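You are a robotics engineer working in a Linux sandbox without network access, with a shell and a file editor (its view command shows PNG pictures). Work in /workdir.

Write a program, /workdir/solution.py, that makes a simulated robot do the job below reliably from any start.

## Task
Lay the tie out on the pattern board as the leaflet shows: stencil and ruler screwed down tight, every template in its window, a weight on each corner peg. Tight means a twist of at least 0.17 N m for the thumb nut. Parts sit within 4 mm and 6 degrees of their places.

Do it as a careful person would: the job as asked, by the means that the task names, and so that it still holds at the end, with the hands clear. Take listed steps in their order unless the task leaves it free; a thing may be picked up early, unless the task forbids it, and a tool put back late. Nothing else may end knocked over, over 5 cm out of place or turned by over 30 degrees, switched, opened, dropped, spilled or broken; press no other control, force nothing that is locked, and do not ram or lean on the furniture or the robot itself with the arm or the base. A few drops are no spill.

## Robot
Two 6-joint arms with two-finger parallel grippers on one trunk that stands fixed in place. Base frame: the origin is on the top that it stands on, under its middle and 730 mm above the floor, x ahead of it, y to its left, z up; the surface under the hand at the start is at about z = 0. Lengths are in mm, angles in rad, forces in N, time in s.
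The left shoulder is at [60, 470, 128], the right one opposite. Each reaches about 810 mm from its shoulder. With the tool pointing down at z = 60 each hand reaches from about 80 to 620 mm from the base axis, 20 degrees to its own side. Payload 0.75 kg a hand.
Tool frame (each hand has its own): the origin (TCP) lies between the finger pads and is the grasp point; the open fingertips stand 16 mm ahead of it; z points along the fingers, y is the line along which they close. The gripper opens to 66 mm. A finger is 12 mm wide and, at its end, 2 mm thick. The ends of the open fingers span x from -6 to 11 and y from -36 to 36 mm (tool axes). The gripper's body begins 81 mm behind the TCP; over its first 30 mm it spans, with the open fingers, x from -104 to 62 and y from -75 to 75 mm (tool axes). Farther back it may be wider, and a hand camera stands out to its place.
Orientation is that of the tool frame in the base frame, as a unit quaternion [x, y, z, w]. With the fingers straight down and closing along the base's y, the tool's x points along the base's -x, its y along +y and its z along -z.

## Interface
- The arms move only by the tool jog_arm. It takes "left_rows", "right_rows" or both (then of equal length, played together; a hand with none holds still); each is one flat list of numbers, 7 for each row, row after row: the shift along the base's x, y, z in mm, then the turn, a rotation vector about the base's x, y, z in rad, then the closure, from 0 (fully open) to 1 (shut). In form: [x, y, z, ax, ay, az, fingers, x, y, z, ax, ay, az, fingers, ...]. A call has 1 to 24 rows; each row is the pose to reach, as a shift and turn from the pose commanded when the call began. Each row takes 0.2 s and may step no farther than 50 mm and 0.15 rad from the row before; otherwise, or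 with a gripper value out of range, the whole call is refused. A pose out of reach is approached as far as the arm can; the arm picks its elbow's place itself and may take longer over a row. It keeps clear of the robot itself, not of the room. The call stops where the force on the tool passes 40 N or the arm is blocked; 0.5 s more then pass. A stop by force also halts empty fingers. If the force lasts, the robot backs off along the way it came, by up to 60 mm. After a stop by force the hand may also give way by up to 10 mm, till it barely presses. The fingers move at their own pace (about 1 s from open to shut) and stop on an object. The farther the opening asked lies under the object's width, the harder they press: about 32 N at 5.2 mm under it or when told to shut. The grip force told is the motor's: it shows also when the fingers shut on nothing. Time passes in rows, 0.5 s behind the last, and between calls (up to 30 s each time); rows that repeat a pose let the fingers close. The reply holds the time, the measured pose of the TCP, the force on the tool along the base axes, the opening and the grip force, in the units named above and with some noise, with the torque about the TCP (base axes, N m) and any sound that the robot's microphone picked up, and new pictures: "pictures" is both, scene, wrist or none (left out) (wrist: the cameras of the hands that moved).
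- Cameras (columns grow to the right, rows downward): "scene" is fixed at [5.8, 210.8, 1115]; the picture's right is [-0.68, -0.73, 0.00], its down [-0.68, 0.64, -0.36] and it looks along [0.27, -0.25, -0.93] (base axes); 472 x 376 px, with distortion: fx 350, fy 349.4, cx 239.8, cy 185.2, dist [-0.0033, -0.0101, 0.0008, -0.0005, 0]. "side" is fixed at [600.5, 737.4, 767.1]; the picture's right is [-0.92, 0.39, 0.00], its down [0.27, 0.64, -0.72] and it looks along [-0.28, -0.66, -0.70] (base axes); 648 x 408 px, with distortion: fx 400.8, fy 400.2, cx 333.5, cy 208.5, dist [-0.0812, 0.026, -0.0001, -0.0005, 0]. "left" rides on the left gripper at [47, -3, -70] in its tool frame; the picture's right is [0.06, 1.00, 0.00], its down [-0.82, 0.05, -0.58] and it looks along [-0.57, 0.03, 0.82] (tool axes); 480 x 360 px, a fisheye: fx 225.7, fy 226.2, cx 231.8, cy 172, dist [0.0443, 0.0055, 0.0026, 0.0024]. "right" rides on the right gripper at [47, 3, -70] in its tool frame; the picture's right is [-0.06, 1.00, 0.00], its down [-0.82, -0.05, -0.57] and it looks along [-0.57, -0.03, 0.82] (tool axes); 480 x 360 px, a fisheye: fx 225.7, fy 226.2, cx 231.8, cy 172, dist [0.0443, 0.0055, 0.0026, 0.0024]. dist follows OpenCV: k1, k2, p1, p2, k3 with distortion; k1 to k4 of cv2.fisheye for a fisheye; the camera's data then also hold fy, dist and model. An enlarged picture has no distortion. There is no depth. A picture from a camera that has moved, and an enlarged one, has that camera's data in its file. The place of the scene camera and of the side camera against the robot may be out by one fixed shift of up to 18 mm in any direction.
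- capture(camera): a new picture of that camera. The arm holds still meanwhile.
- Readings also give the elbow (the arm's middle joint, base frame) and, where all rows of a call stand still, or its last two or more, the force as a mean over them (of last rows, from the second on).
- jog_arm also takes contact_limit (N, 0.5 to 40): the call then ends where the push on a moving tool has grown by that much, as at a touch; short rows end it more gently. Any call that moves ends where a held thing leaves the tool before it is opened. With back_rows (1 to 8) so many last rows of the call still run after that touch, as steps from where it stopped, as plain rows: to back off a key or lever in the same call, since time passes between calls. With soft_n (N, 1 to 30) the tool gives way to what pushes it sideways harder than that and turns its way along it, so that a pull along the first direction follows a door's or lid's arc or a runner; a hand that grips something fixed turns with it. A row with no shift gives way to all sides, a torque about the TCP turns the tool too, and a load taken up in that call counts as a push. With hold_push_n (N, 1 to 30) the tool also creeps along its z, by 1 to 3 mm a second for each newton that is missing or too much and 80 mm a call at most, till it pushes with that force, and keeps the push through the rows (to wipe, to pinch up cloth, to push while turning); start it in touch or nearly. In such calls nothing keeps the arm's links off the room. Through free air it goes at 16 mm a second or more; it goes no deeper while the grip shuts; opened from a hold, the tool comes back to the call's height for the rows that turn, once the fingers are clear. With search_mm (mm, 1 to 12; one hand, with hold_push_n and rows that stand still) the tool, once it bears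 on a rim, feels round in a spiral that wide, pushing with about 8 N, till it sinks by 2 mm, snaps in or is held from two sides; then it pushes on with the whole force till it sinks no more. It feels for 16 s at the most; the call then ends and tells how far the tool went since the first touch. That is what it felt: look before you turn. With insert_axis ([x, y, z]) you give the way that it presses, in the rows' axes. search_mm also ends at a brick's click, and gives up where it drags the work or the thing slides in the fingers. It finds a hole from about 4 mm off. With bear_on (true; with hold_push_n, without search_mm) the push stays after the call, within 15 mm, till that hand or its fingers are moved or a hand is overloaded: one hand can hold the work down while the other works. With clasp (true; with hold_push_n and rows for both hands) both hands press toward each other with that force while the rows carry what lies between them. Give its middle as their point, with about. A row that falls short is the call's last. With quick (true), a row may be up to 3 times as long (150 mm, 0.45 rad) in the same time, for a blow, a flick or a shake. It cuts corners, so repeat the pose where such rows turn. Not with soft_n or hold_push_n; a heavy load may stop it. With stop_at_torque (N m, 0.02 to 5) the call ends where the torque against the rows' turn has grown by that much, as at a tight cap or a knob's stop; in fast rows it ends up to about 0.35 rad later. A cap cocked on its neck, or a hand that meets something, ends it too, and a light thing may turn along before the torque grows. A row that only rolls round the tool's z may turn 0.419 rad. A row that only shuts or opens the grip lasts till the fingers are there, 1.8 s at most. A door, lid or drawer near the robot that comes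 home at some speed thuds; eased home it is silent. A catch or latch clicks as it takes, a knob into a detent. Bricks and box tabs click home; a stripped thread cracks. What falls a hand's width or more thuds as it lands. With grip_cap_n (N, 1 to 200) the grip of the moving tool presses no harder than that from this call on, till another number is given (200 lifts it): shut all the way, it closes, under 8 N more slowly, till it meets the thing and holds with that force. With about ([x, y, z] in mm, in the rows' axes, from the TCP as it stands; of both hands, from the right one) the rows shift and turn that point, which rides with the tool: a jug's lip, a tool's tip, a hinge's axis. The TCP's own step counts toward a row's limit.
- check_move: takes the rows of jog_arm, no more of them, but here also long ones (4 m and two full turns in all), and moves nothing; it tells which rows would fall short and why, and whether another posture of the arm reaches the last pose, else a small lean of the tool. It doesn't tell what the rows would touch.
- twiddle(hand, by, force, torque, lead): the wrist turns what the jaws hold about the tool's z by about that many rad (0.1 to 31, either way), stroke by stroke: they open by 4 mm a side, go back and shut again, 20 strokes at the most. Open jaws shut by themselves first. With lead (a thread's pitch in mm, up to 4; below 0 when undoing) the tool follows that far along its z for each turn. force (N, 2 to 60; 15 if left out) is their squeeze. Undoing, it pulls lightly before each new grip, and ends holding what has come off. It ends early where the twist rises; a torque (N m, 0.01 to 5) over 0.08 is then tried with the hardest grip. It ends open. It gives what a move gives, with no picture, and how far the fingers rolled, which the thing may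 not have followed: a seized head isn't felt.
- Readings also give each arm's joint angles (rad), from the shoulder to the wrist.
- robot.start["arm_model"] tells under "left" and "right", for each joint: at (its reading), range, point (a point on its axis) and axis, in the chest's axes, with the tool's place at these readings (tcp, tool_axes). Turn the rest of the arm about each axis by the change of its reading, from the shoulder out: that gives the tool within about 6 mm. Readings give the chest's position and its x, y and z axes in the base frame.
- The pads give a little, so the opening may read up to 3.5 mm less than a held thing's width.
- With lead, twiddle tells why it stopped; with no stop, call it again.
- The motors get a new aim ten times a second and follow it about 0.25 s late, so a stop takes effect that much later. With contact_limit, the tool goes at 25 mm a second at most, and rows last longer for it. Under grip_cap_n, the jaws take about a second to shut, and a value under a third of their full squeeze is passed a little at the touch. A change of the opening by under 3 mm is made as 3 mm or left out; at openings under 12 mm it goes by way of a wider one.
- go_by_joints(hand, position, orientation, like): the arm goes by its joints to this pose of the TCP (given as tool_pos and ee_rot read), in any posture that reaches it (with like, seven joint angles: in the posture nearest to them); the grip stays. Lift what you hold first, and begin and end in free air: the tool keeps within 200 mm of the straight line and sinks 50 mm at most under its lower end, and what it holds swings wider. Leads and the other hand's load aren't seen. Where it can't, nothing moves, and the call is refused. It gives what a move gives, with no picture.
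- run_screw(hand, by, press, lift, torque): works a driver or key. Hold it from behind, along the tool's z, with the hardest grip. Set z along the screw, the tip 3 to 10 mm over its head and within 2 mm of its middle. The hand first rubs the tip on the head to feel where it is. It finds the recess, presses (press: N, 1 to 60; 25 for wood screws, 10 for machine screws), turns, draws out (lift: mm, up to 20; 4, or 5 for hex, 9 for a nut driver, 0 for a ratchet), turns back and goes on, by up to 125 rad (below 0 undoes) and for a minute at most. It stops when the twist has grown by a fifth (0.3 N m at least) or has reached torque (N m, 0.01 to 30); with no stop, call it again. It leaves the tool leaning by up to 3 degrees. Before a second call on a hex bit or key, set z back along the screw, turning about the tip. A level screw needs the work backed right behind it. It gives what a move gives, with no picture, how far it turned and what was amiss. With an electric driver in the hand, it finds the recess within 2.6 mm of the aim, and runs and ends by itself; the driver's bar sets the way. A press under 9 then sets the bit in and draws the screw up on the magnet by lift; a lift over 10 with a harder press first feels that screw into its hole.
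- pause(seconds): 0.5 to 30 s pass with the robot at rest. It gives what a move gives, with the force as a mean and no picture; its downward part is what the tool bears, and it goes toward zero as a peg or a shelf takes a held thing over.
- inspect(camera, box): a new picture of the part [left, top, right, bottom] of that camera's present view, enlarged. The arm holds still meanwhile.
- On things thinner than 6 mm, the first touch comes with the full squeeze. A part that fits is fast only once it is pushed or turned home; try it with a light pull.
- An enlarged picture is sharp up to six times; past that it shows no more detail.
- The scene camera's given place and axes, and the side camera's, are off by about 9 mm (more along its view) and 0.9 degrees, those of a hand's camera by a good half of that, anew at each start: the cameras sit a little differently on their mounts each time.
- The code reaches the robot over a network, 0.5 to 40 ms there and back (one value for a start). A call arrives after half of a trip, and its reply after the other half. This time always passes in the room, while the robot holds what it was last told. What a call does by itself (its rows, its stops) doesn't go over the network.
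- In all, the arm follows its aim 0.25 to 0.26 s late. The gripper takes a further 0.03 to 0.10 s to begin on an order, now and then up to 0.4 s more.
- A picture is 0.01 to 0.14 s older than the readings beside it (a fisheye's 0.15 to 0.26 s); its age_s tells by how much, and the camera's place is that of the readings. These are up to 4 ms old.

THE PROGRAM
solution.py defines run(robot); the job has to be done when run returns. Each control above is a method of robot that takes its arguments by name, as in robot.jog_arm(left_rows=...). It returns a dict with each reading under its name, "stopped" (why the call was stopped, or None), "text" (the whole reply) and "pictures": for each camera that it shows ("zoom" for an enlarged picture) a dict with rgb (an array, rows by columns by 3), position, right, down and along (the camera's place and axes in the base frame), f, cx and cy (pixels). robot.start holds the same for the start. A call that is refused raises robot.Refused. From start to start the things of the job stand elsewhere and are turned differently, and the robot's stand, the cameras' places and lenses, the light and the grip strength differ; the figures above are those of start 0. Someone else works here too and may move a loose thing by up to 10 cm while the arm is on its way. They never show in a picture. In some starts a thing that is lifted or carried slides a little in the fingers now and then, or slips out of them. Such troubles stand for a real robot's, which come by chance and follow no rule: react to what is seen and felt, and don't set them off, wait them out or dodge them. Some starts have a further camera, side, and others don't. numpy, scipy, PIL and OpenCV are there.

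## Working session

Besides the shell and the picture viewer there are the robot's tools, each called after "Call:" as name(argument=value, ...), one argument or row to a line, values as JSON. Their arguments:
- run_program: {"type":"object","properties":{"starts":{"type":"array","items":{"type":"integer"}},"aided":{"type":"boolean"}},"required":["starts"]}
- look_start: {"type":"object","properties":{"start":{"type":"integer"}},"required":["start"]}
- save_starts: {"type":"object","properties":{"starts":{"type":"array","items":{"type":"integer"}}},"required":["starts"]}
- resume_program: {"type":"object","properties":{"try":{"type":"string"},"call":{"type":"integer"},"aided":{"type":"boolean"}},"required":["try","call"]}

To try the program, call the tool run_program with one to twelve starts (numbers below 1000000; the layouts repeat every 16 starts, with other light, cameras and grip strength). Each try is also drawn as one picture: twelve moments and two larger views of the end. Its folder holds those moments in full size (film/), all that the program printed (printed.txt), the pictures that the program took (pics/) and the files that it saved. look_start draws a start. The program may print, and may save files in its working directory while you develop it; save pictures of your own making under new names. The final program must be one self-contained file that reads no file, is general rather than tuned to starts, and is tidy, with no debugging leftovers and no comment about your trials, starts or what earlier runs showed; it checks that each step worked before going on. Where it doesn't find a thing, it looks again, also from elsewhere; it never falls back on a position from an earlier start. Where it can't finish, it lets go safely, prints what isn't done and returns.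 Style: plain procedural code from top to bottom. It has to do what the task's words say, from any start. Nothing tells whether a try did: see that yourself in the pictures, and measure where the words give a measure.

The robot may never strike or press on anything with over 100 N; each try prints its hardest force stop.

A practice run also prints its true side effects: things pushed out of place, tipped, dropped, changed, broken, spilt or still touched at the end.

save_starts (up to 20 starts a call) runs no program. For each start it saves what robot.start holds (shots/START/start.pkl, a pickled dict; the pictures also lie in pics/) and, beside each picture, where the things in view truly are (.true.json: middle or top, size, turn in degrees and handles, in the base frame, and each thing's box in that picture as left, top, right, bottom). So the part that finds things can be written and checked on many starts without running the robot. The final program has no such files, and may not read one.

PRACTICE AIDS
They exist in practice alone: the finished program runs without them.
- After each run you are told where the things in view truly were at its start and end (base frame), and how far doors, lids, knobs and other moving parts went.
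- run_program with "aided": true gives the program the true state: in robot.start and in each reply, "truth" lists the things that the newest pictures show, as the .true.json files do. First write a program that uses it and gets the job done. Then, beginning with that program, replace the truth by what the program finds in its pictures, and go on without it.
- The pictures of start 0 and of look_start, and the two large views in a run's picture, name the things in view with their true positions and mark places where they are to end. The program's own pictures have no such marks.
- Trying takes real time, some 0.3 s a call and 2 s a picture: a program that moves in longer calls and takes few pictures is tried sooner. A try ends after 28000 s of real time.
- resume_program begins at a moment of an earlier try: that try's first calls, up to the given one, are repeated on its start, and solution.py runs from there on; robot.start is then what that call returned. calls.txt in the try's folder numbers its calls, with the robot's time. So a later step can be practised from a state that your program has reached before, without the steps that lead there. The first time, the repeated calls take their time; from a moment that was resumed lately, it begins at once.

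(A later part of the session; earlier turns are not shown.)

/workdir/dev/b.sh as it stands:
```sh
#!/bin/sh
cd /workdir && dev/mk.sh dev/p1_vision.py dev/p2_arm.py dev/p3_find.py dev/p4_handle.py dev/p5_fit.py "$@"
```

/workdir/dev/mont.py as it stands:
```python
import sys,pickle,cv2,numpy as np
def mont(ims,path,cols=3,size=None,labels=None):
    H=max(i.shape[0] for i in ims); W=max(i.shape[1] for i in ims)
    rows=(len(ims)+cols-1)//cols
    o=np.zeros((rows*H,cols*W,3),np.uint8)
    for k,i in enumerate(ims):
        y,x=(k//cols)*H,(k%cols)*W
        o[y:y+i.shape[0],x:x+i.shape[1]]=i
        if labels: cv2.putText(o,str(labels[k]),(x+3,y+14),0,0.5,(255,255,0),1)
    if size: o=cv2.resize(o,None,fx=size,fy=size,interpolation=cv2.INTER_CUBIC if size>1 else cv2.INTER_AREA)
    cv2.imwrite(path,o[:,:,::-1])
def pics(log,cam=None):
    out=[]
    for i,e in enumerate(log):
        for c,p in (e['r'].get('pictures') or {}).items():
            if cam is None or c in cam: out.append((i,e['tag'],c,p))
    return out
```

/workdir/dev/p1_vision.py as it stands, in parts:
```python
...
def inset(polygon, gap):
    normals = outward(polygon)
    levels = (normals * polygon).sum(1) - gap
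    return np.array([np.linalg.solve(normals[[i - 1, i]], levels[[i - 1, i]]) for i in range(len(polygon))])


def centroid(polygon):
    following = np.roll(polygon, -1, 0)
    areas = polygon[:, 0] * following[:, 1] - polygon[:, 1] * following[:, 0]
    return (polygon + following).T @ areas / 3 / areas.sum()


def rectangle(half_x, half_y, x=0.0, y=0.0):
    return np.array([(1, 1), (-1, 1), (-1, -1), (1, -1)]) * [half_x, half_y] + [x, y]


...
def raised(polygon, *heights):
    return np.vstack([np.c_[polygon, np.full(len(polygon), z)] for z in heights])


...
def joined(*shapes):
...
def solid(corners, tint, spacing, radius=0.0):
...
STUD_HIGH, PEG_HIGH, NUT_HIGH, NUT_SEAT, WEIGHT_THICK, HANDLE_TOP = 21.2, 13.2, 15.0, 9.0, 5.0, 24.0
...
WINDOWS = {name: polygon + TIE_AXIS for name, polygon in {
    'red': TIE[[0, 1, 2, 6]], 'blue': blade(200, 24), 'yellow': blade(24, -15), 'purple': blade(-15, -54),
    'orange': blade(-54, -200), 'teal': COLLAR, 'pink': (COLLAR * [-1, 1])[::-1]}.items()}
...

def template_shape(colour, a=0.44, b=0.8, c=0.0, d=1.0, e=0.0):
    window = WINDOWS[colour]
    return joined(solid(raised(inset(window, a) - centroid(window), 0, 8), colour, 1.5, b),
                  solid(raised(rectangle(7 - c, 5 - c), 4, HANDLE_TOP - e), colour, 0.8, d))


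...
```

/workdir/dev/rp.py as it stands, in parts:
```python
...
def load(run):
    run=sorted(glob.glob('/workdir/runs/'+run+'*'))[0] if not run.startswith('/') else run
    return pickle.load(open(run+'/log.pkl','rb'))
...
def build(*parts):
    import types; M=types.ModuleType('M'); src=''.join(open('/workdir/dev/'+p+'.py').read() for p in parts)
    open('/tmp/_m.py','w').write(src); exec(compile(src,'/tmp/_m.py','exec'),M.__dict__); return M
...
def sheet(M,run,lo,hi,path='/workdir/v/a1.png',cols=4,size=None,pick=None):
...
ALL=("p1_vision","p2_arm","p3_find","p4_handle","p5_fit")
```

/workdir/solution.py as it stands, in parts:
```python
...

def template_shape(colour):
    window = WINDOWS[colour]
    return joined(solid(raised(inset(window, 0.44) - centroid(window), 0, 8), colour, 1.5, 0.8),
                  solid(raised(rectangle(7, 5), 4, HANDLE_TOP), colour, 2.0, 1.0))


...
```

View /workdir/start0/pics/000_scene.png

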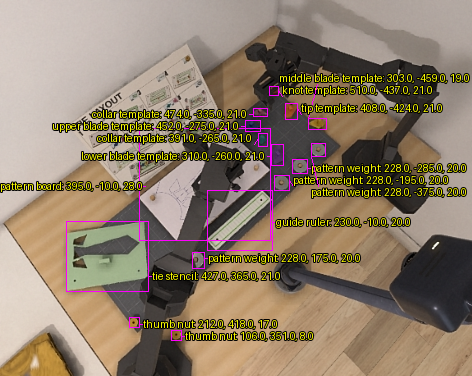

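```bash
cd /workdir; ls runs; ls runs/024_start0 runs/024_start0/film; cat runs/024_start7/printed.txt | cut -c1-190 | sed -n 100,400p
```

```text
002_start2
003_start0
004_start0
005_start3
006_start12
006_start4
006_start8
007_start4
007_start9
008_start0
009_start0
009_start7
010_start0
011_start0
011_start5
012_start13
012_start17
012_start2
012_start7
013_start0
014_start0
015_start0
016_start0
017_start3
018_start3
019_start3
020_start3
021_start3
022_start3
022_start8
023_start0
023_start7
024_start0
024_start14
024_start2
024_start7
runs/024_start0:
calls.txt
cp_end.pkl
cp_p0.pkl
cp_p1.pkl
cp_p10.pkl
cp_p11.pkl
cp_p12.pkl
cp_p13.pkl
cp_p14.pkl
cp_p2.pkl
cp_p3.pkl
cp_p4.pkl
cp_p5.pkl
cp_p6.pkl
cp_p7.pkl
cp_p8.pkl
cp_p9.pkl
film
film.png
log.pkl
pics
printed.txt
solution.py
views.pkl

runs/024_start0/film:
00_0s.png
01_32s.png
02_86s.png
03_130s.png
04_193s.png
05_301s.png
06_424s.png
07_650s.png
08_764s.png
09_893s.png
10_1100s.png
11_1241s.png
[340] set down [ 0.35 -0.61  0.36]
[343] INSTALL nut right 0.23 False 24.7 0.0
[351] locate nut 0.99 79 0.42 [139.52  -1.01   0.05] [-0.89  0.18 -0.04] 0.02
[356] at grip [1.42 0.13 0.13 0.18]
[357] closed 23.5 [0.94 0.02 0.24 0.33]
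[363] hold 0.83 62 0.49 [-0.43 -0.1   0.  ] [ 0.01  0.   -0.09]
[363] sighted board 0.81 261 [ 0.33 -0.22 -0.32] [ 0.13  0.03 -0.1 ]
[367] tap 2 [-0.39  0.09 15.11 -0.27 -0.13  0.34] [-0.72 -0.29  6.46]
[368] down [-0.56 -0.17  6.51]
[378]   nut 0.94 [ 0.16 -0.55  5.78] [([332.0, -55.0, 47.0], -130.0, 0)]
[380]   shut 1 22.5 [-2.01 -1.06 -3.83] 0.65
  [381] STOPPED stopped in row 16 (right hand): the torque grew by the amount asked; the commanded pose is now the measured one
[381] stroke False [-0.7   0.53 -4.35] 0.35 -1.91 22.5 11.8 -0.03 stopped in row 16 (right hand): the torque grew by 
[384]   nut 0.98 [ 0.12 -0.39  5.34] [([332.0, -55.0, 47.0], -21.0, 0)]
[386]   shut 2 23.5 [-1.55 -0.27 -0.59] 0.37
[387] stroke True [-1.74 -0.27 -0.68] 0.26 2.33 23.5 32.9 0.06  
[395]   nut 0.95 [-0.37 -0.68  5.07] [([332.0, -56.0, 47.0], -43.0, 0)]
[401]   shut 5 23.8 [-0.36  0.41 -0.06] 0.28
[402] stroke False [-0.37  0.51 -0.37] 0.18 -2.69 23.8 12.9 0.04  
[405]   nut 0.95 [0.2  0.66 4.69] [([331.0, -56.0, 46.0], 8.0, 0)]
[408]   shut 3 24.0 [-0.05  0.25  1.13] 0.14
[409] stroke False [-0.26  0.45  0.83] 0.22 -2.69 24.0 12.0 0.05  
[412]   nut 0.95 [-0.15  0.01  3.64] [([331.0, -56.0, 45.0], 60.0, 0)]
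[413]   shut 1 24.0 [1.21 0.74 1.92] 0.09
[414] stroke False [0.02 1.44 1.42] 0.05 -2.69 24.0 12.3 0.06  
[417]   nut 0.99 [0.68 0.54 2.7 ] [([331.0, -56.0, 44.0], 113.0, 0)]
[419]   shut 2 24.0 [-0.06 -0.1  -0.83] 0.47
[420] stroke False [-0.95  0.2  -1.42] 0.55 -2.69 24.0 11.9 0.02  
[423]   nut 0.99 [-0.82 -0.74  1.95] [([331.0, -56.0, 43.0], 162.0, 0)]
[425]   shut 2 24.2 [-0.22  0.44  1.38] 0.62
[426] stroke False [-0.23  0.54  1.17] 0.55 -2.69 24.2 12.4 0.08  
[429]   nut 1.0 [ 0.32 -0.22  1.19] [([332.0, -56.0, 42.0], -146.0, 0)]
[432]   shut 3 24.0 [-0.95  0.26  0.97] 0.58
[434] stroke False [-0.56 -0.14  0.47] 0.64 -2.69 24.0 11.7 0.11  
[437]   nut 0.96 [-0.15 -0.47  0.21] [([331.0, -56.0, 42.0], -92.0, 0)]
[438]   shut 1 24.0 [-0.01  0.93  0.96] 0.45
  [439] STOPPED stopped in row 6 (right hand): the torque grew by the amount asked; the commanded pose is now the measured one
[439] stroke False [0.09 0.73 0.86] 0.48 2.0 24.0 12.2 -0.11 stopped in row 6 (right hand): the torque grew by  
[442]   nut 0.99 [-0.24  0.26  0.27] [([331.0, -56.0, 41.0], -132.0, 0)]
[443]   shut 1 23.5 [0.33 0.37 0.76] 0.5
[444] stroke True [0.21 0.38 0.75] 0.29 1.52 23.5 32.8 0.29  
[447]   nut 0.78 [-0.27  0.3   0.27] [([331.0, -56.0, 41.0], -139.0, 0)]
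[448]   shut 1 23.5 [-0.21  0.88  0.63] 0.12
  [449] STOPPED stopped in row 4 (right hand): the torque grew by the amount asked; the commanded pose is now the measured one
[449] stroke True [-0.3   1.28  0.64] 0.17 1.04 23.5 32.7 0.04 stopped in row 4 (right hand): the torque grew by  
[452]   nut 0.95 [-0.51  0.13  0.27] [([331.0, -56.0, 41.0], -140.0, 0)]
[455]   shut 3 23.5 [ 0.39 -0.35  0.26] 0.39
  [456] STOPPED stopped in row 3 (right hand): the torque grew by the amount asked; the commanded pose is now the measured one
[456] stroke True [ 0.29 -0.45  0.26] 0.45 0.29 23.5 33.2 -0.05 stopped in row 3 (right hand): the torque grew by  
[461] sighted board 0.79 299 [0.46 0.18 0.33] [ 0.08 -0.05  0.08]
[461] verify nut True 0.51 0.92 74 0.51 [-0.34  0.15  0.02] [ 0.   -0.   -0.05]
checkpoint p4 461
[461] INSTALL blue right 0.82 True 14 0.0
[465] locate blue 0.96 99 0.56 [ 466.4  -215.7     8.91] [-0.68  0.44 -0.08] 0.02
[468] at grip [1.46 1.02 0.07 0.32]
[469] closed 12.8 [1.1  1.03 0.07 0.2 ]
[474] hold 0.95 57 0.54 [-0.69  1.11 -1.82] [1.06 2.94 0.55]
[476] set down [-0.31  1.    0.2 ]
[479] INSTALL blue left 0.35 False 10 0.0
[487] locate blue 0.93 85 0.63 [139.73  -0.45  -0.45] [ 0.04 -0.99 -0.67] 0.07
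[489] at grip [0.85 0.55 0.03 0.1 ]
[490] closed 8.8 [1.18 1.48 0.12 0.13]
[496] hold 1.0 48 0.6 [-1.23  1.37 -4.28] [2.57 1.59 0.61]
[496] sighted stencil 0.82 227 [ 0.   -0.37  0.33] [ 0.19  0.09 -0.07]
[503] tap 3 [ 0.85  0.24  9.55  0.18 -0.85 -0.07] [ 0.09  1.63 -2.7 ]
[509] sighted stencil 0.83 274 [-0.1   0.37  0.36] [ 0.1   0.04 -0.01]
[509] verify blue True 0.52 0.94 85 0.52 [1.14 0.04 0.18] [ 0.03 -0.08 -0.35]
checkpoint p5 509
[509] INSTALL red right 0.51 True 10 0.0
[514] locate red 1.0 101 0.53 [ 385.32 -289.5     8.65] [-0.91  0.77 -0.29] 0.02
[516] at grip [1.   0.62 0.1  0.12]
[517] closed 8.8 [1.05 0.69 0.21 0.07]
[522] hold 0.77 56 0.41 [ 2.21  0.74 -0.11] [ 3.85 -8.12  0.06]
[524] set down [1.52 0.94 4.01]
[527] INSTALL red left 0.25 False 10 0.0
[535] locate red 0.98 89 0.55 [141.04   2.08  -0.67] [-0.08  2.15 -4.7 ] 0.13
[540] at grip [1.1  0.18 0.15 0.21]
[541] closed 8.8 [0.89 0.21 0.03 0.23]
[547] hold 1.0 49 0.45 [-0.05  0.25 -0.16] [-0.01 -0.01  0.25]
[547] sighted stencil 0.9 187 [-0.14 -0.2   0.14] [ 0.28  0.1  -0.05]
[556] tap 4 [ 0.61 -0.02 10.74 -0.19 -0.38  0.1 ] [-0.14  0.73  1.21]
[565] tap 3 [ 0.42 -0.36 10.6  -0.53 -0.51  0.02] [0.43 0.16 0.69]
[571] sighted stencil 0.85 278 [-0.09  1.37  0.7 ] [-0.07  0.03 -0.46]
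[571] verify red True 0.68 1.0 91 0.68 [ 0.15 -1.93  0.23] [ 0.03 -0.06  0.24]
checkpoint p6 571
[571] INSTALL orange right 0.4 False 10 0.0
[576] locate orange 1.0 129 0.64 [ 432.73 -372.64    8.46] [-0.98  0.59 -0.57] 0.04
[579] at grip [0.84 0.36 0.2  0.17]
[580] closed 8.8 [0.05 0.54 0.08 0.17]
[586] hold 0.87 79 0.71 [ 0.35  0.4  -1.72] [ 0.03 -0.92 -0.2 ]
[586] sighted stencil 0.91 145 [ 0.59 -0.36 -0.13] [ 0.01 -0.07  0.61]
[592] tap 2 [ 0.93  0.71 10.93  0.62 -0.46  0.  ] [ 0.19 -0.1   0.17]
[598] sighted stencil 0.86 216 [-0.07  0.13  0.04] [ 0.   -0.    0.23]
[598] verify orange True 0.68 0.94 104 0.68 [ 0.51 -0.36  0.05] [-0.01 -0.02 -0.01]
checkpoint p7 598
[598] INSTALL purple right 0.82 False 14 11.46
[601] locate purple 0.99 125 0.63 [ 306.66 -237.64    9.79] [-1.67  0.12  1.04] 5.3
[603] at grip [1.22 1.   0.08 0.29]
[604] closed 13.2 [0.36 1.58 0.1  0.16]
[610] hold 0.68 56 0.24 [-1.19  7.03 -3.64] [3.69 6.09 3.98]
[610] sighted stencil 0.85 75 [ 0.24 -0.31  0.03] [-0.03 -0.03 -0.25]
[623] tap 8 [ 0.35  0.02 10.04 -0.06  0.18 -0.05] [1.14 3.38 3.96]
[634] tap 6 [ 0.29  0.95 10.65  0.74 -0.31 -0.03] [0.66 2.01 8.26]
[649] tap 8 [ 0.33  1.38 11.74  0.58  0.01 -0.02] [1.14 3.57 3.66]
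[652] hold 0.61 48 0.25 [ 0.37 -0.04  0.01] [ 0.    0.   -0.11]
[652] sighted stencil 0.89 84 [ 0.14 -0.31  0.25] [ 0.01 -0.03  0.05]
[661] tap 3 [ 1.24  0.5   9.56  0.12 -0.24  0.11] [2.32 3.04 3.78]
[667] tap 1 [ 0.59  0.02 10.96  0.39 -0.31 -0.28] [0.3  0.43 8.26]
[682] tap 9 [ 0.41  0.56 11.26  0.62 -0.41  0.05] [1.13 2.96 5.48]
[685] hold 0.56 44 0.22 [ 0.11  0.21 -0.01] [ 0.01  0.   -0.29]
[685] sighted stencil 0.93 83 [-0.09 -0.43  0.26] [ 0.03 -0.02  0.08]
[691] tap 3 [-0.93 -0.02 10.55  0.26 -0.26 -0.25] [-0.25  0.77  8.66]
[701] tap 5 [-0.23  0.28 11.75  0.25 -0.43 -0.1 ] [1.07 2.28 8.47]
[716] tap 7 [ 0.45  0.97 10.66  0.41 -0.6   0.07] [2.01 3.72 3.89]
[719] hold 0.58 46 0.25 [ 0.02 -0.2  -0.  ] [0.01 0.   0.14]
[719] sighted stencil 0.91 83 [-0.17  1.14  0.59] [-0.11 -0.06 -0.13]
[732] tap 7 [ 1.21  1.02 11.03  0.66 -0.45  0.01] [0.98 3.17 3.34]
[743] tap 4 [0.17 1.27 9.52 0.18 0.03 0.01] [0.79 3.28 2.54]
[753] tap 4 [-0.15  0.87 10.23  0.74 -0.55  0.1 ] [1.04 3.25 2.35]
[756] hold 0.57 45 0.24 [-0.05  0.1  -0.  ] [ 0.01 -0.   -0.08]
[756] sighted stencil 0.91 87 [-0.08 -0.47  0.46] [-0.1  -0.04  0.04]
[770] tap 7 [ 1.73  0.51 11.39  0.01 -0.81 -0.02] [1.61 3.36 2.69]
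[783] tap 6 [ 0.02  0.02  9.97  0.57 -0.73  0.03] [1.39 3.46 2.81]
[796] tap 6 [ 0.26  1.33 10.67  0.57 -0.57  0.04] [1.36 3.42 2.59]
[801] hold 0.94 114 0.49 [-0.24 -4.95  2.45] [-2.4  -6.34 -2.96]
[803] set down [-0.28  0.49 -0.19]
[806] INSTALL purple right 1.64 False 14 11.46
[809] locate purple 0.99 173 0.47 [ 306.2  -236.3     8.66] [-0.5   0.16 -1.13] 0.03
[812] at grip [1.38 0.73 0.06 0.17]
[813] closed 12.8 [1.62 0.41 0.04 0.25]
[820] hold 0.39 40 0.21 [-0.89 -0.06 -0.05] [-0.    0.05 -0.25]
[820] sighted stencil 0.98 45 [-1.23 -3.11 -0.64] [-0.16  0.01 -0.01]
[827] tap 1 [ 0.26  0.6  10.42  0.47 -0.11  0.07] [0.2  1.62 2.17]
[836] tap 3 [ 0.19  1.22 10.17  0.88 -0.01  0.01] [0.31 1.54 2.04]
[847] tap 6 [0.19 1.29 9.41 0.63 0.21 0.1 ] [0.41 2.01 2.15]
[850] hold 0.82 70 0.36 [ 0.17  4.91 -4.36] [-1.39 -0.48 -0.49]
[850] sighted stencil 0.92 69 [1.04 2.17 0.55] [ 0.   -0.07 -0.09]
[861] tap 7 [ 0.15  1.6   9.43  0.72 -0.15 -0.03] [-0.02  2.14  5.34]
[874] tap 7 [ 0.39  0.39 11.33  0.22 -0.16 -0.04] [0.55 0.95 4.96]
[886] tap 6 [ 0.23  0.45 11.33  0.31 -0.25  0.04] [-0.48 -0.06  4.85]
[889] hold 0.72 62 0.31 [ 0.06 -0.03 -0.  ] [ 0.   -0.01  0.11]
[889] sighted stencil 0.97 69 [0.59 1.41 0.18] [-0.   -0.04  0.07]
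[905] tap 9 [-0.54  0.84  9.9   0.9  -0.34 -0.01] [-1.1   4.81 -2.64]
[911] sighted stencil 0.8 136 [ 0.08 -0.96  0.31] [-0.07 -0.02  0.08]
[911] verify purple False 0.41 0.88 107 0.58 [-0.96  1.45 -1.96] [-0.24  0.64  0.33]
checkpoint p8 911
[911] INSTALL yellow right 1.73 False 14 21.77
[916] locate yellow 0.96 114 0.57 [ 321.41 -413.87    4.22] [-1.2  -1.39 -0.49] 19.02
[918] at grip [0.33 0.8  0.17 0.13]
[919] closed 12.8 [0.98 1.1  0.17 0.13]
[926] hold 0.58 62 0.32 [-0.51  0.64 -1.02] [1.86 0.49 0.5 ]
[926] sighted stencil 0.9 27 [-0.81 -0.16  0.32] [-0.08 -0.04 -0.16]
[926] sighted stencil 0.9 38 [-1.16 -0.73  0.51] [-0.04 -0.09  0.09]
[932] tap 2 [ 0.15  0.39 10.14  0.3   0.12  0.09] [-0.76 -0.32  0.01]
[938] sighted stencil 0.68 67 [0.78 1.27 0.48] [ 0.05 -0.05 -0.07]
[938] verify yellow True 0.38 0.95 72 0.38 [-0.76 -1.43 -0.09] [-0.02 -0.03 -0.56]
checkpoint p9 938
[938] INSTALL teal right 0.51 True 10 0.0
[941] locate teal 1.0 102 0.53 [ 386.33 -219.64    8.82] [-0.34  1.15 -0.1 ] 0.09
[945] at grip [0.93 0.11 0.   0.4 ]
[946] closed 8.8 [1.08 0.48 0.   0.42]
[951] hold 0.96 72 0.55 [ 0.79  0.84 -2.78] [3.87 0.87 0.59]
[953] set down [ 0.09  0.42 -0.58]
[956] INSTALL teal left 0.29 False 10 0.0
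[965] locate teal 1.0 76 0.51 [140.02  -0.65  -0.72] [ 0.1   0.42 -0.17] 0.1
[967] at grip [1.43 0.33 0.07 0.6 ]
[968] closed 8.8 [1.36 3.12 0.58 0.51]
[974] hold 0.76 41 0.41 [-2.45  0.26  0.39] [-4.43  4.42  0.69]
[974] sighted stencil 0.98 90 [-0.14 -0.17  0.36] [-0.02 -0.01  0.04]
[987] tap 8 [ 1.09  0.11 10.61  0.37 -0.81 -0.1 ] [1.46 0.16 5.44]
[996] tap 3 [ 0.   -0.32 10.96 -0.1  -0.25  0.03] [-0.85  0.08  2.92]
[1006] tap 5 [ 0.91 -0.68 10.51 -0.1  -0.48  0.03] [ 0.88 -0.88  5.46]
[1009] hold 0.76 41 0.4 [-0.  0. -0.] [-0.    0.01 -0.28]
[1009] sighted stencil 0.87 33 [ 0.8  -0.02  0.37] [-0.06 -0.03  0.06]
[1014] tap 1 [-0.06 -0.51 10.68 -0.42 -0.58  0.28] [-0.47 -0.33  5.07]
[1021] tap 1 [ 0.43 -0.83  9.82 -0.19 -0.24 -0.09] [-0.16  0.05  5.49]
[1031] tap 5 [ 1.07 -0.44 10.57 -0.43 -0.26 -0.09] [ 0.93 -0.15  5.42]
[1034] hold 0.64 35 0.38 [ 0.05 -0.   -0.02] [ 0.   -0.01  0.08]
[1034] sighted stencil 0.94 45 [-0.49 -0.39  1.04] [ 0.04 -0.04 -0.05]
[1046] tap 7 [ 0.32 -1.07 11.16 -0.63 -0.23  0.02] [-1.25 -0.29  2.13]
[1056] tap 4 [ 0.99 -0.69 11.24 -0.62 -0.69  0.04] [-1.08 -0.11  1.94]
[1071] tap 9 [ 0.17 -0.4  11.46  0.06  0.01  0.1 ] [-1.25  0.31  2.2 ]
[1074] hold 0.95 45 0.4 [-0.33  0.07 -0.04] [ 0.01 -0.06 -1.26]
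[1074] sighted stencil 1.0 22 [ 1.2   1.56 -0.73] [-0.14  0.09 -0.23]
[1074] sighted stencil 0.94 44 [ 0.11  1.66 -0.87] [-0.23  0.06  0.06]
[1080] tap 3 [ 0.02 -0.15 10.47 -0.15 -0.29  0.02] [1.12 0.55 7.  ]
[1094] tap 9 [ 0.64 -1.64 11.59 -0.5  -0.19 -0.  ] [ 0.86 -1.84  7.01]
[1103] tap 5 [ 1.16 -0.    9.6  -0.27 -0.31  0.03] [0.74 0.18 6.78]
[1106] hold 0.93 44 0.37 [ 0.04 -0.01 -0.02] [-0.01 -0.03  0.01]
[1106] sighted stencil 0.93 43 [-0.22 -1.43  0.85] [ 0.03 -0.04 -0.17]
[1119] tap 9 [ 0.04 -0.54 10.11 -0.41 -0.42  0.27] [-0.28 -0.28  4.8 ]
[1126] tap 2 [ 1.   -0.69 11.33 -0.17 -0.53 -0.11] [ 0.66 -0.01  4.89]
[1137] tap 5 [ 0.59 -0.03  9.65 -0.28 -0.54 -0.07] [0.27 0.09 4.74]
[1142] hold 1.0 75 0.52 [ 3.27  0.69 -2.4 ] [ 5.67 -2.68  1.2 ]
[1145] set down [ 0.41 -0.78 -0.85]
[1148] INSTALL teal left 0.33 False 14 0.0
[1155] locate teal 1.0 83 0.53 [138.78  -1.82  -0.64] [-1.13 -0.21  1.08] 0.09
[1157] at grip [0.74 0.84 0.1  0.12]
[1158] closed 12.8 [1.61 2.85 0.31 0.39]
[1164] hold 0.73 36 0.43 [ 0.06  0.47 -0.15] [-0.06 -0.   -0.05]
[1164] sighted stencil 0.91 177 [-0.39  0.07 -0.87] [ 0.11  0.07 -0.02]
[1170] tap 2 [ 1.04 -0.59 10.33 -0.14 -0.24  0.13] [0.34 0.02 2.22]
[1177] tap 1 [ 0.48 -0.61 10.13 -0.22 -0.33 -0.01] [-0.21  0.14  2.21]
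[1187] tap 4 [ 2.17  0.03 10.52 -0.05 -0.81 -0.09] [ 0.22 -0.11  2.06]
[1190] hold 0.91 41 0.58 [-0.06 -0.26 -0.1 ] [-7.54  3.38 -0.17]
[1190] sighted stencil 0.91 178 [ 0.5  -0.51  0.01] [ 0.08 -0.01 -0.03]
[1200] tap 5 [ 0.59  0.31 11.45  0.01 -1.23  0.02] [0.24 0.05 2.98]
[1210] tap 6 [ 0.6  -0.57  9.98 -0.17 -0.6  -0.05] [ 1.05 -0.69  5.79]
[1224] tap 8 [ 1.21 -0.36 10.58 -0.42 -0.84 -0.12] [-0.15  1.34  2.98]
[1227] hold 0.84 38 0.46 [-0.09 -0.1  -0.04] [-0.    0.01  0.1 ]
[1227] sighted stencil 0.85 152 [0.48 0.02 0.18] [ 0.06 -0.03  0.17]
[1235] tap 3 [ 0.86 -1.01 10.73 -0.41 -0.5   0.04] [-0.51  1.29  2.63]
[1245] tap 5 [ 1.36 -1.   10.21 -0.75 -0.35 -0.18] [ 1.5  -0.46  6.09]
[1257] tap 6 [ 0.37 -1.13 10.75 -0.68  0.05  0.06] [-0.18 -0.2   2.54]
[1260] hold 0.8 36 0.51 [0.02 0.02 0.01] [-0.02  0.01 -0.23]
[1260] sighted stencil 0.85 161 [-0.13  0.02 -0.08] [ 0.02 -0.03  0.01]
[1268] tap 3 [ 0.43 -0.88 10.95 -0.57 -0.03  0.05] [-0.24  0.16  2.77]
[1276] tap 2 [ 0.81 -0.11 11.69 -0.48 -0.27  0.05] [-0.32  0.42  2.74]
[1283] tap 1 [ 0.99 -0.77  9.51 -0.4  -0.18  0.06] [-0.18 -0.13  2.92]
[1286] hold 0.8 36 0.49 [-0.03 -0.02  0.01] [-0.02  0.01 -0.02]
[1286] sighted stencil 0.86 165 [-0.29  0.01  0.19] [ 0.09  0.04 -0.15]
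[1292] tap 1 [ 0.07  0.35 10.46 -0.25 -0.15  0.02] [-0.42  1.68  2.53]
[1299] tap 1 [ 1.34 -0.97  9.48 -0.34 -0.23  0.16] [0.27 0.14 2.57]
[1308] tap 4 [-0.61 -1.55  9.55 -0.72 -0.79  0.2 ] [-0.54  0.21  2.51]
[1315] hold 0.72 41 0.37 [ 0.19 -2.03  0.07] [0.01 0.05 0.58]
[1317] set down [ 0.43 -1.17  1.27]
[1320] INSTALL teal left 1.0 False 10 0.0
[1328] locate teal 0.99 74 0.59 [137.9   -2.61  -0.24] [-0.88  0.74 -0.81] 0.07
[1330] at grip [0.51 0.57 0.12 0.07]
[1331] closed 8.8 [1.81 0.52 0.33 0.27]
[1337] hold 0.98 45 0.46 [-1.77  0.43 -0.15] [-0.01 -0.02  0.24]
[1337] sighted stencil 0.89 73 [-0.93  1.37 -0.98] [-0.29  0.06 -0.31]
[1345] tap 4 [ 0.75 -0.65 10.46  0.09 -0.63 -0.02] [-0.87 -0.26  2.93]
[1350] tap 2 [ 0.84 -0.06 10.48 -0.04 -0.3  -0.02] [0.43 0.34 6.99]
[1357] tap 2 [ 0.28 -0.82 10.37 -0.38 -0.31 -0.11] [-1.2  -0.51  3.21]
[1360] hold 0.95 43 0.43 [ 0.1  -0.03 -0.09] [-0.   -0.    0.02]
[1360] sighted stencil 0.91 63 [ 1.53 -0.53 -0.06] [-0.08  0.03  0.21]
[1374] tap 8 [-0.71 -0.56 11.09 -0.36 -0.26 -0.01] [-2.03 -0.4   1.94]
[1381] tap 2 [ 0.27  1.43 10.7  -0.13 -0.72 -0.09] [0.38 1.25 5.61]
[1387] tap 1 [ 0.74 -0.23 10.7  -0.13 -0.37 -0.03] [ 0.65 -0.19  5.55]
[1390] hold 0.89 45 0.47 [ 0.91  0.54 -2.52] [2.74 5.76 0.43]
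[1390] sighted stencil 0.88 64 [ 0.11  0.87 -0.37] [-0.3  -0.12  0.  ]
[1398] tap 2 [ 0.56 -0.09 11.45  0.13 -0.82 -0.32] [-1.4  -0.21  0.99]
[1404] sighted stencil 0.79 142 [-0.59 -1.47  0.1 ] [0.19 0.02 0.2 ]
[1404] verify teal True 0.54 0.72 60 0.54 [-0.23  1.38 -0.11] [ 0.02  0.01 -0.6 ]
checkpoint p10 1404
[1404] INSTALL pink right 0.6 True 14 0.0
[1409] locate pink 1.0 93 0.67 [ 483.31 -282.95    8.95] [-0.93  0.13 -0.03] 0.0
[1411] at grip [0.98 0.02 0.3  0.29]
[1412] closed 12.8 [1.04 0.47 0.13 0.24]
[1418] hold 0.68 33 0.34 [ 0.43  0.12 -0.03] [ 0.05  0.01 -0.32]
[1421] set down [-0.44  1.03  0.47]
[1424] INSTALL pink left 0.97 False 14 0.0
[1433] locate pink 0.9 84 0.47 [142.65   0.76  -5.21] [ 3.35  0.9  -5.61] 12.71
[1433] INSTALL pink left 1.32 False 14 11.46
[1435] locate pink 0.81 67 0.35 [140.52  -0.56  -0.28] [-2.14 -1.32  4.92] 0.08
[1439] at grip [1.36 0.19 0.15 0.6 ]
[1440] closed 12.8 [0.92 0.06 0.36 0.82]
[1446] hold 1.0 42 0.57 [ 0.44  0.22 -1.55] [3.51 2.19 0.51]
[1446] sighted stencil 0.76 130 [-0.7   0.12  0.2 ] [ 0.04 -0.08 -0.28]
[1454] tap 3 [ 1.06 -1.01 10.46 -0.31 -0.62  0.06] [ 0.53 -0.16  0.54]
[1460] sighted stencil 0.8 180 [ 0.46 -0.38  0.74] [ 0.1  -0.07  0.09]
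[1460] verify pink False 0.41 0.92 70 0.59 [-0.48  1.17  2.92] [ 4.3  -0.13  0.38]
[1463] sighted stencil 0.71 108 [-1.19  0.27  0.91] [0.09 0.01 0.  ]
[1463] verify pink True 0.43 1.0 61 0.43 [ 0.53  0.62 -0.15] [ 0.    0.08 -0.01]
checkpoint p11 1463
[1463] INSTALL weight left 0.03 False 50 0.0
[1466] locate weight 0.75 91 0.52 [229.28 221.73  16.69] [-0.03 -1.18 -0.33] 0.1
[1468] at grip [0.8  0.25 0.18 0.19]
[1469] closed 48.5 [0.8  0.53 0.42 0.09]
[1475] hold 0.88 113 0.53 [ 0.2  -0.22 -0.12] [ 0.02 -0.03 -0.07]
[1475] sighted board 0.94 179 [ 0.39 -0.47  0.21] [-0.06 -0.01 -0.03]
[1478] tap 1 [ 0.31 -0.62 15.96 -0.13 -0.02  0.04] [-1.12  0.27  8.25]
[1479] down [ 0.59 -0.46  1.52]
[1485] sighted board 0.95 267 [-0.71 -1.08  0.75] [-0.05 -0.04  0.08]
[1485] verify weight True 0.44 0.87 74 0.44 [ 1.34 -0.24  0.19] [-0.03 -0.01  0.22]
checkpoint p12 1485
[1485] INSTALL weight right 0.02 False 50 0.0
[1490] locate weight 0.75 89 0.51 [ 225.46 -148.36   16.62] [-0.89  0.   -0.3 ] 0.11
[1492] at grip [0.36 0.52 0.29 0.23]
[1493] closed 48.8 [0.52 0.47 0.22 0.17]
[1499] hold 0.78 100 0.59 [ 0.24  0.41 -0.11] [ 0.02 -0.   -0.32]
[1499] sighted board 0.96 179 [ 0.54  0.61 -1.34] [ 0.1  -0.05 -0.09]
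[1502] tap 1 [ 0.9   0.46 16.05 -0.25  0.12  0.16] [ 0.72  0.19 10.61]
[1503] down [1.1  0.38 2.33]
[1509] sighted board 0.93 253 [ 0.48  0.33 -0.02] [-0.02 -0.05  0.03]
[1509] verify weight False 0.51 0.95 84 0.74 [0.76 0.04 1.62] [-0.41 -0.04 -2.  ]
checkpoint p13 1509
[1509] INSTALL weight right 0.51 True 50 0.0
[1513] locate weight 0.61 74 0.47 [ 224.11 -238.35   16.64] [-1.42  1.03 -0.24] 0.07
[1515] at grip [0.26 0.05 0.21 0.14]
[1516] closed 48.2 [0.71 0.34 0.21 0.02]
[1521] hold 0.5 63 0.4 [-0.7  -0.28 -0.14] [-0.03  0.02 -0.46]
[1523] set down [-0.74 -0.15  0.96]
[1526] INSTALL weight left 0.96 False 50 0.0
[1535] locate weight 0.61 74 0.43 [139.57  -1.32  -0.28] [ 0.31 -0.39 -1.06] 0.05
[1539] at grip [1.48 0.21 0.09 0.54]
[1540] closed 48.5 [0.79 1.31 0.02 0.95]
[1546] hold 0.89 111 0.53 [-0.33 -0.19 -0.  ] [-0.02 -0.    0.46]
[1546] sighted board 0.78 101 [-0.63  1.57 -0.58] [-0.07  0.13 -0.01]
[1550] tap 1 [-0.03 -0.81 17.16  0.29  0.17  0.16] [-0.34 -0.25 10.11]
```

```bash
cd /workdir; cat runs/024_start2/printed.txt | cut -c1-170 | sed -n 1,110p; tail -30 runs/024_start2/printed.txt | cut -c1-170
```

```text
[5] board in 0.92 584 0.74
[96] spot ruler [234.25  43.78  14.  ] 0.93 191 0.58 0.01 [229.73 -10.96   9.02]
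[96] spot stencil [317.51 348.82  14.  ] 0.91 429 0.56 0.02 [331.79 360.26   9.  ]
[97] spot weight [237.89 175.24  14.  ] 0.69 74 0.52 0.03 [227.32 178.29  16.9 ]
[104] spot nut [131.68 350.86  14.  ] 1.0 80 0.52 0.02 [131.98 352.12   0.07]
[105] spot nut [172.55 364.02  14.  ] 0.88 106 0.5 53.79 [181.74 365.45   7.22]
[106] spot yellow [131.68 351.25  14.  ] 0.17 20 0.07 0.0 [146.79 353.6    9.  ]
[111] spot blue [ 484.55 -263.03   14.  ] 0.98 117 0.35 0.05 [ 484.71 -262.24    9.03]
[112] spot orange [ 390.6  -425.75   14.  ] 0.96 60 0.39 0.02 [ 406.29 -420.06    9.  ]
[113] spot pink [ 475.37 -332.15   14.  ] 1.0 97 0.56 0.05 [ 475.75 -331.33    9.03]
[114] spot purple [ 310.52 -257.72   14.  ] 1.0 136 0.66 0.02 [ 310.69 -257.27    8.93]
[115] spot red [ 390.59 -331.52   14.  ] 1.0 110 0.43 0.03 [ 390.68 -331.69    9.04]
[116] spot weight [ 229.95 -284.1    14.  ] 0.88 97 0.7 0.02 [ 228.91 -282.58   16.85]
[117] spot weight [ 231.48 -191.73   14.  ] 0.86 89 0.7 1.63 [ 228.39 -192.45   13.61]
[118] spot weight [ 227.79 -376.04   14.  ] 0.72 101 0.48 0.02 [ 229.35 -372.02   16.93]
[119] spot yellow [ 306.87 -377.89   14.  ] 1.0 140 0.56 0.02 [ 306.89 -377.97    8.96]
[123] spot teal [ 498.65 -419.96   14.  ] 1.0 100 0.42 0.02 [ 499.72 -419.26    8.96]
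checkpoint p0 123
[123] INSTALL stencil left 0.62 False 32 11.46
[127] locate stencil 0.73 260 0.46 [330.97 360.47   8.53] [-0.83  0.22 -0.47] 0.04
[129] at grip [0.38 0.3  0.07 0.17]
[130] closed 31.5 [0.34 1.01 0.39 0.19]
[136] hold 0.8 143 0.55 [-1.36 -1.32 -0.09] [-0.02  0.14 -0.8 ]
[136] sighted board 0.79 48 [ 0.64 -0.5   0.29] [-0.06 -0.02  0.05]
[148] tap 9 [ 0.01 -0.53 23.56  0.09 -0.04  0.02] [-0.04 -0.37 18.34]
[149] down [ 1.62 -0.41 15.48]
[154] sighted board 0.43 114 [0.1  0.28 0.31] [-0.03  0.01 -0.08]
[154] sighted board 0.43 114 [0.1  0.29 0.31] [-0.03  0.01 -0.09]
[154] sighted board 0.43 114 [0.1  0.29 0.31] [-0.03  0.01 -0.09]
[154] verify stencil False 0.12 0.41 119 0.24 [2.79 2.59 4.31] [-2.45 -0.41  0.45]
[156] sighted board 0.59 261 [-0.49  0.21 -0.24] [-0.01  0.01 -0.31]
[156] verify stencil False 0.16 0.48 189 0.23 [2.79 0.36 5.75] [-0.06  1.98  2.07]
[158] sighted board 0.61 239 [-0.02 -0.27  0.12] [-0.04  0.06  0.29]
[158] verify stencil False 0.13 0.5 182 0.3 [ 1.7   0.51 10.03] [-4.45 -0.26  0.94]
[161] sighted board 0.79 263 [-0.34  0.55 -0.12] [-0.01  0.04 -0.07]
[161] verify stencil False 0.22 0.52 136 0.32 [2.03 0.66 8.58] [-1.07 -1.23  1.32]
[164] spot stencil [348.29 -17.3   38.  ] 0.9 275 0.59 5.34 [396.15  -6.75  36.63]
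[164] INSTALL stencil left 0.66 False 32 11.46
[168] locate stencil 0.82 282 0.52 [396.75  -7.21  36.25] [ 0.6  -0.46 -0.37] 5.48
[170] at grip [1.08 0.26 0.11 0.25]
[171] closed 31.5 [1.48 2.91 0.06 0.37]
[175] hold 0.92 142 0.6 [-0.03 -0.46  0.08] [-0.13 -0.    0.14]
[175] sighted board 0.93 41 [1.02 0.   0.24] [ 0.07 -0.02  0.08]
[180] tap 2 [ 0.32  0.22 23.88 -0.05 -0.29  0.16] [-0.96  0.38 14.66]
[181] down [-0.44 -1.43  0.95]
[186] sighted board 0.53 140 [-0.01 -0.26  0.42] [ 0.03  0.04 -0.05]
[186] sighted board 0.53 140 [-0.   -0.26  0.42] [ 0.03  0.04 -0.05]
[186] sighted board 0.53 140 [ 0.   -0.26  0.42] [ 0.03  0.04 -0.05]
[186] verify stencil True 0.54 0.89 247 0.54 [ 0.23 -0.14  0.  ] [-0.03  0.02  0.21]
checkpoint p1 186
[186] INSTALL ruler right 0.0 False 45 0.0
[192] locate ruler 0.94 362 0.83 [229.36  -8.82  16.95] [-0.37  2.14  7.93] 0.01
[197] at grip [0.68 0.05 0.24 0.54]
[198] closed 44.1 [0.38 1.37 0.32 0.38]
[204] hold 0.9 325 0.62 [-0.24 -0.44 -0.09] [-0.03  0.01 -0.05]
[204] sighted board 0.78 124 [-1.08  0.39 -0.32] [ 0.05  0.03 -0.  ]
[209] tap 3 [ 0.31  0.   19.46 -0.4   0.28 -0.33] [-0.6  -1.3  13.59]
[210] down [-0.51 -1.05  3.34]
[215] sighted board 0.78 204 [0.43 0.14 0.5 ] [ 0.02 -0.01 -0.04]
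[215] verify ruler True 0.84 0.95 349 0.84 [-0.77  0.2   0.01] [ 0.    0.   -0.06]
checkpoint p2 215
[215] STAND UP left 11.61 53.79 22.92
[221] locate nut 0.81 97 0.5 [180.48 366.31   6.16] [-1.26  0.86 -1.06] 53.69
[223] at grip [0.69 0.78 0.1  0.09]
[224] closed 23.4 [0.46 0.29 0.21 0.05]
[229] hold 0.88 84 0.46 [-0.3   0.27  0.23] [-0.1   0.01 -0.13]
[231] set down [ 0.51 -0.26 -0.59]
[238] spot nut [387.05 279.17  14.  ] 0.82 103 0.46 42.91 [393.89 283.63  14.85]
[238] STAND UP left 4.93 42.91 8.59
[242] locate nut 0.66 53 0.4 [385.91 278.67   9.13] [-7.98 -4.96 -5.72] 0.04
[242] INSTALL nut left 0.0 False 24.7 0.0
[246] locate nut 0.81 96 0.39 [394.13 283.69  14.15] [8.22 5.02 5.02] 43.1
[246] STAND UP left 4.94 43.1 8.59
[250] locate nut 0.65 52 0.43 [386.13 278.86   9.19] [-8.   -4.83 -4.97] 0.05
[250] INSTALL nut left 0.0 False 24.7 0.0
[254] locate nut 0.83 100 0.41 [394.42 283.67  14.07] [8.29 4.81 4.88] 43.1
[254] STAND UP left 4.94 43.1 8.59
[258] locate nut 0.68 54 0.44 [385.89 278.9    9.09] [-8.53 -4.77 -4.98] 0.02
[258] INSTALL nut left 0.0 False 24.7 0.0
[262] locate nut 0.82 98 0.41 [394.13 283.68  14.  ] [8.24 4.78 4.91] 43.13
[262] STAND UP left 4.95 43.13 8.59
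[266] locate nut 0.7 56 0.44 [386.03 278.83   9.19] [-8.1  -4.85 -4.82] 0.04
[266] INSTALL nut left 0.0 False 24.7 0.0
[270] locate nut 0.8 96 0.39 [394.   283.72  14.36] [7.97 4.89 5.18] 43.23
[270] STAND UP left 4.96 43.23 8.59
[274] locate nut 0.59 47 0.41 [386.03 278.85   9.23] [-7.97 -4.87 -5.13] 0.06
[278] spot nut [389.61 280.21  14.  ] 0.69 55 0.35 0.01 [385.61 278.53   9.08]
Not in place: nut, nut, blue template, red template, orange template, purple template, yellow template, teal template, pink template, weight, weight, weight, weight
[215] sighted board 0.78 204 [0.43 0.14 0.5 ] [ 0.02 -0.01 -0.04]
[215] verify ruler True 0.84 0.95 349 0.84 [-0.77  0.2   0.01] [ 0.    0.   -0.06]
checkpoint p2 215
[215] STAND UP left 11.61 53.79 22.92
[221] locate nut 0.81 97 0.5 [180.48 366.31   6.16] [-1.26  0.86 -1.06] 53.69
[223] at grip [0.69 0.78 0.1  0.09]
[224] closed 23.4 [0.46 0.29 0.21 0.05]
[229] hold 0.88 84 0.46 [-0.3   0.27  0.23] [-0.1   0.01 -0.13]
[231] set down [ 0.51 -0.26 -0.59]
[238] spot nut [387.05 279.17  14.  ] 0.82 103 0.46 42.91 [393.89 283.63  14.85]
[238] STAND UP left 4.93 42.91 8.59
[242] locate nut 0.66 53 0.4 [385.91 278.67   9.13] [-7.98 -4.96 -5.72] 0.04
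[242] INSTALL nut left 0.0 False 24.7 0.0
[246] locate nut 0.81 96 0.39 [394.13 283.69  14.15] [8.22 5.02 5.02] 43.1
[246] STAND UP left 4.94 43.1 8.59
[250] locate nut 0.65 52 0.43 [386.13 278.86   9.19] [-8.   -4.83 -4.97] 0.05
[250] INSTALL nut left 0.0 False 24.7 0.0
[254] locate nut 0.83 100 0.41 [394.42 283.67  14.07] [8.29 4.81 4.88] 43.1
[254] STAND UP left 4.94 43.1 8.59
[258] locate nut 0.68 54 0.44 [385.89 278.9    9.09] [-8.53 -4.77 -4.98] 0.02
[258] INSTALL nut left 0.0 False 24.7 0.0
[262] locate nut 0.82 98 0.41 [394.13 283.68  14.  ] [8.24 4.78 4.91] 43.13
[262] STAND UP left 4.95 43.13 8.59
[266] locate nut 0.7 56 0.44 [386.03 278.83   9.19] [-8.1  -4.85 -4.82] 0.04
[266] INSTALL nut left 0.0 False 24.7 0.0
[270] locate nut 0.8 96 0.39 [394.   283.72  14.36] [7.97 4.89 5.18] 43.23
[270] STAND UP left 4.96 43.23 8.59
[274] locate nut 0.59 47 0.41 [386.03 278.85   9.23] [-7.97 -4.87 -5.13] 0.06
[278] spot nut [389.61 280.21  14.  ] 0.69 55 0.35 0.01 [385.61 278.53   9.08]
Not in place: nut, nut, blue template, red template, orange template, purple template, yellow template, teal template, pink template, weight, weight, weight, weight
```

```bash
cd /workdir; cat dev/t53.py dev/t55.py dev/dv.py
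```

```text
import sys; sys.path.insert(0,'/workdir/dev')
from rp import *
from numpy.linalg import inv,norm
M=build(*ALL)
NAME={'red':'knot','blue':'upper','yellow':'middle','purple':'lower','orange':'tip','teal':'collar','pink':'collar'}
D=[]
for run in sys.argv[1:]:
    L=load(run); V=views(run)
    for k,v in enumerate(V):
        if v['opening']>14 or not v['fits'] or L[v['i']]['name']!='inspect': continue
        f=v['fits'][0]
        if not f[0] or f[0][0] not in NAME: continue
        kind=f[0][0]; d=dict(run=run,i=v['i'],kind=kind,pic=L[v['i']]['r']['pictures']['zoom'],v={a:v[a] for a in ('eye','mount','opening','white','pose','hand')},prior=f[1],truth=None,wide=None)
        p=V[k-1]
        if p['i']==v['i']-1 and p['fits'] and p['fits'][0][0]==['stencil']:
            s=max(p['fits'],key=lambda f:f[5]); d['stencil']=s[2]; d['wide']=list(L[p['i']]['r']['pictures'].values())[0]
            tr=L[p['i']]['r'].get('truth') or []
            st=[t for t in tr if 'stencil' in t['name']]; c=(v['eye']@f[1])[:3,3]
            tt=sorted([t for t in tr if NAME[kind] in t['name']],key=lambda t:norm(np.array(t['centre'])-c))
            if st and tt: d['truth']=(st[0],tt[0])
        # first measure after a pick?
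        d['first']=not(D and D[-1]['run']==run and D[-1]['kind']==kind and all((L[j]['r'] or {}).get(v['hand']+'_gripper_width',0)<15 for j in range(D[-1]['i'],v['i'])))
        d['pick']=v['mount']@f[1] if d['first'] else D[-1]['pick']
        D.append(d)
pickle.dump(D,open('dev/holds.pkl','wb')); print(len(D),sum(d['truth'] is not None for d in D),sum(d['first'] for d in D))
import sys; sys.path.insert(0,'/workdir/dev')
from rp import *
from numpy.linalg import inv,norm
M=build(*ALL)
D=pickle.load(open('/workdir/dev/holds.pkl','rb'))
def view_of(d,key='pic'):
    v=d['v']; p=dict(d[key],rgb=cv2.imdecode(d[key]['rgb'],1))
    return dict(M.prepared(p,v['white'],[M.placed(M.finger_shape(v['opening']),inv(v['mount']))]),eye=v['eye'])
def centre(kind):
    w=M.inset(M.WINDOWS[kind],0.44)-M.centroid(M.WINDOWS[kind]); return np.r_[(w.min(0)+w.max(0))/2,12]
def err(d,P,S=None):
    st,t=d['truth']; S=d['stencil'] if S is None else S
    Ts=M.flat(st['centre'][0],st['centre'][1],24.8,np.radians(st['yaw']+90))
    true=M.carried(inv(Ts),t['centre']); rel=inv(S)@P
    e=M.carried(rel,centre(d['kind']))-true
    tool=inv(S)@inv(d['v']['mount']); yaw=M.yaw_of(tool@M.DOWN)
    return np.r_[M.turn(M.EZ*-yaw)@e,np.degrees(M.tilt_of(rel)),t['tilt']]
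if __name__=='__main__':
  ims=[];lab=[];E=[]
  for d in D:
    w=view_of(d); mount=d['v']['mount']; P=inv(mount)@d['pick']
    spread=M.doubt(inv(mount)@M.frame((M.PAD_X,0,M.TIP-5)),(2.5,.7,2.5),(1,5,1))
    f=M.search(w,M.SHAPES[d['kind']],P,spread)
    g=inv(mount)@M.frame((M.PAD_X,0,M.TIP-5)); tw=M.twist_of(inv(g)@f['pose']@inv(P)@g); tw[3:]*=57.3
    e=err(d,f['pose']) if d['truth'] else None
    if e is not None: E.append(e)
    print(d['run'][2:],d['i'],d['kind'],int(d['first']),'%.2f %.2f'%(f['share'],f['merit']),tw.round(1),'' if e is None else e.round(1))
    ims.append(show(M,w,[(M.SHAPES[d['kind']],f['pose'])])[:400]); lab.append('%s %d'%(d['run'],d['i']))
  E=np.array(E); print(E.mean(0),E.std(0))
  pickle.dump((ims,lab),open('/tmp/ims.pkl','wb'))
import sys,pickle,time; sys.path.insert(0,'/workdir/dev')
from mont import *
np.set_printoptions(suppress=True,precision=2,linewidth=170)
def tool_pose(st,h):
    from scipy.spatial.transform import Rotation
    T=np.eye(4); T[:3,:3]=Rotation.from_quat(st[h+'_ee_rot']).as_matrix(); T[:3,3]=st[h+'_tool_pos']; return T
def show(M,view,items,s=1):
    im=cv2.resize(view['rgb'],None,fx=s,fy=s,interpolation=cv2.INTER_CUBIC) if s!=1 else view['rgb'].copy()
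    for k,(shape,T) in enumerate(items):
        ln=M.outline(view,shape,T)
        for u,r in zip(ln['pixel'],ln['rim']|ln['printed']):
            x,y=((u+.5)*s-.5).round().astype(int); im[y:y+2,x:x+2]=[(255,0,0),(0,255,255),(255,255,0),(0,0,255)][k%4] if r else (255,0,255)
    return im
```

```bash
cd /workdir; python3 - <<'E'
import re
s=open('dev/p1_vision.py').read()
s=s.replace('''def template_shape(colour, a=0.44, b=0.8, c=0.0, d=1.0, e=0.0):
    window = WINDOWS[colour]
    return joined(solid(raised(inset(window, a) - centroid(window), 0, 8), colour, 1.5, b),
                  solid(raised(rectangle(7 - c, 5 - c), 4, HANDLE_TOP - e), colour, 0.8, d))''','''def template_shape(colour):
    window = WINDOWS[colour]
    return joined(solid(raised(inset(window, 0.52) - centroid(window), 0, 8), colour, 1.5, 0.8),
                  solid(raised(rectangle(6.95, 4.95), 4, HANDLE_TOP), colour, 0.8, 1.0))''')
open('dev/p1_vision.py','w').write(s)
E
cat > dev/t64.py <<'E'
from rp import *
M=build(*ALL)
sheet(M,'024_start2',215,260,cols=4,size=0.8)
L=load('024_start2')
for i in range(228,240):
    r=L[i]['r']; print(i,L[i]['name'],r['left_tool_pos'],r['left_gripper_width'],r['left_ft_force'],[(t['centre'],t['tilt']) for t in r.get('truth') or [] if 'nut' in t['name']])
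E
python3 dev/t64.py
```

```text
228 jog_arm [400.0, 283.7, 43.7] 23.4 [1.5, 0.6, 0.8] [([391.0, 280.0, 34.0], 38), ([133.0, 351.0, 8.0], 0)]Traceback (most recent call last):
  File "/workdir/dev/t64.py", line 6, in <module>
    r=L[i]['r']; print(i,L[i]['name'],r['left_tool_pos'],r['left_gripper_width'],r['left_ft_force'],[(t['centre'],t['tilt']) for t in r.get('truth') or [] if 'nut' in t['name']])
                                      ~^^^^^^^^^^^^^^^^^
KeyError: 'left_tool_pos'
```

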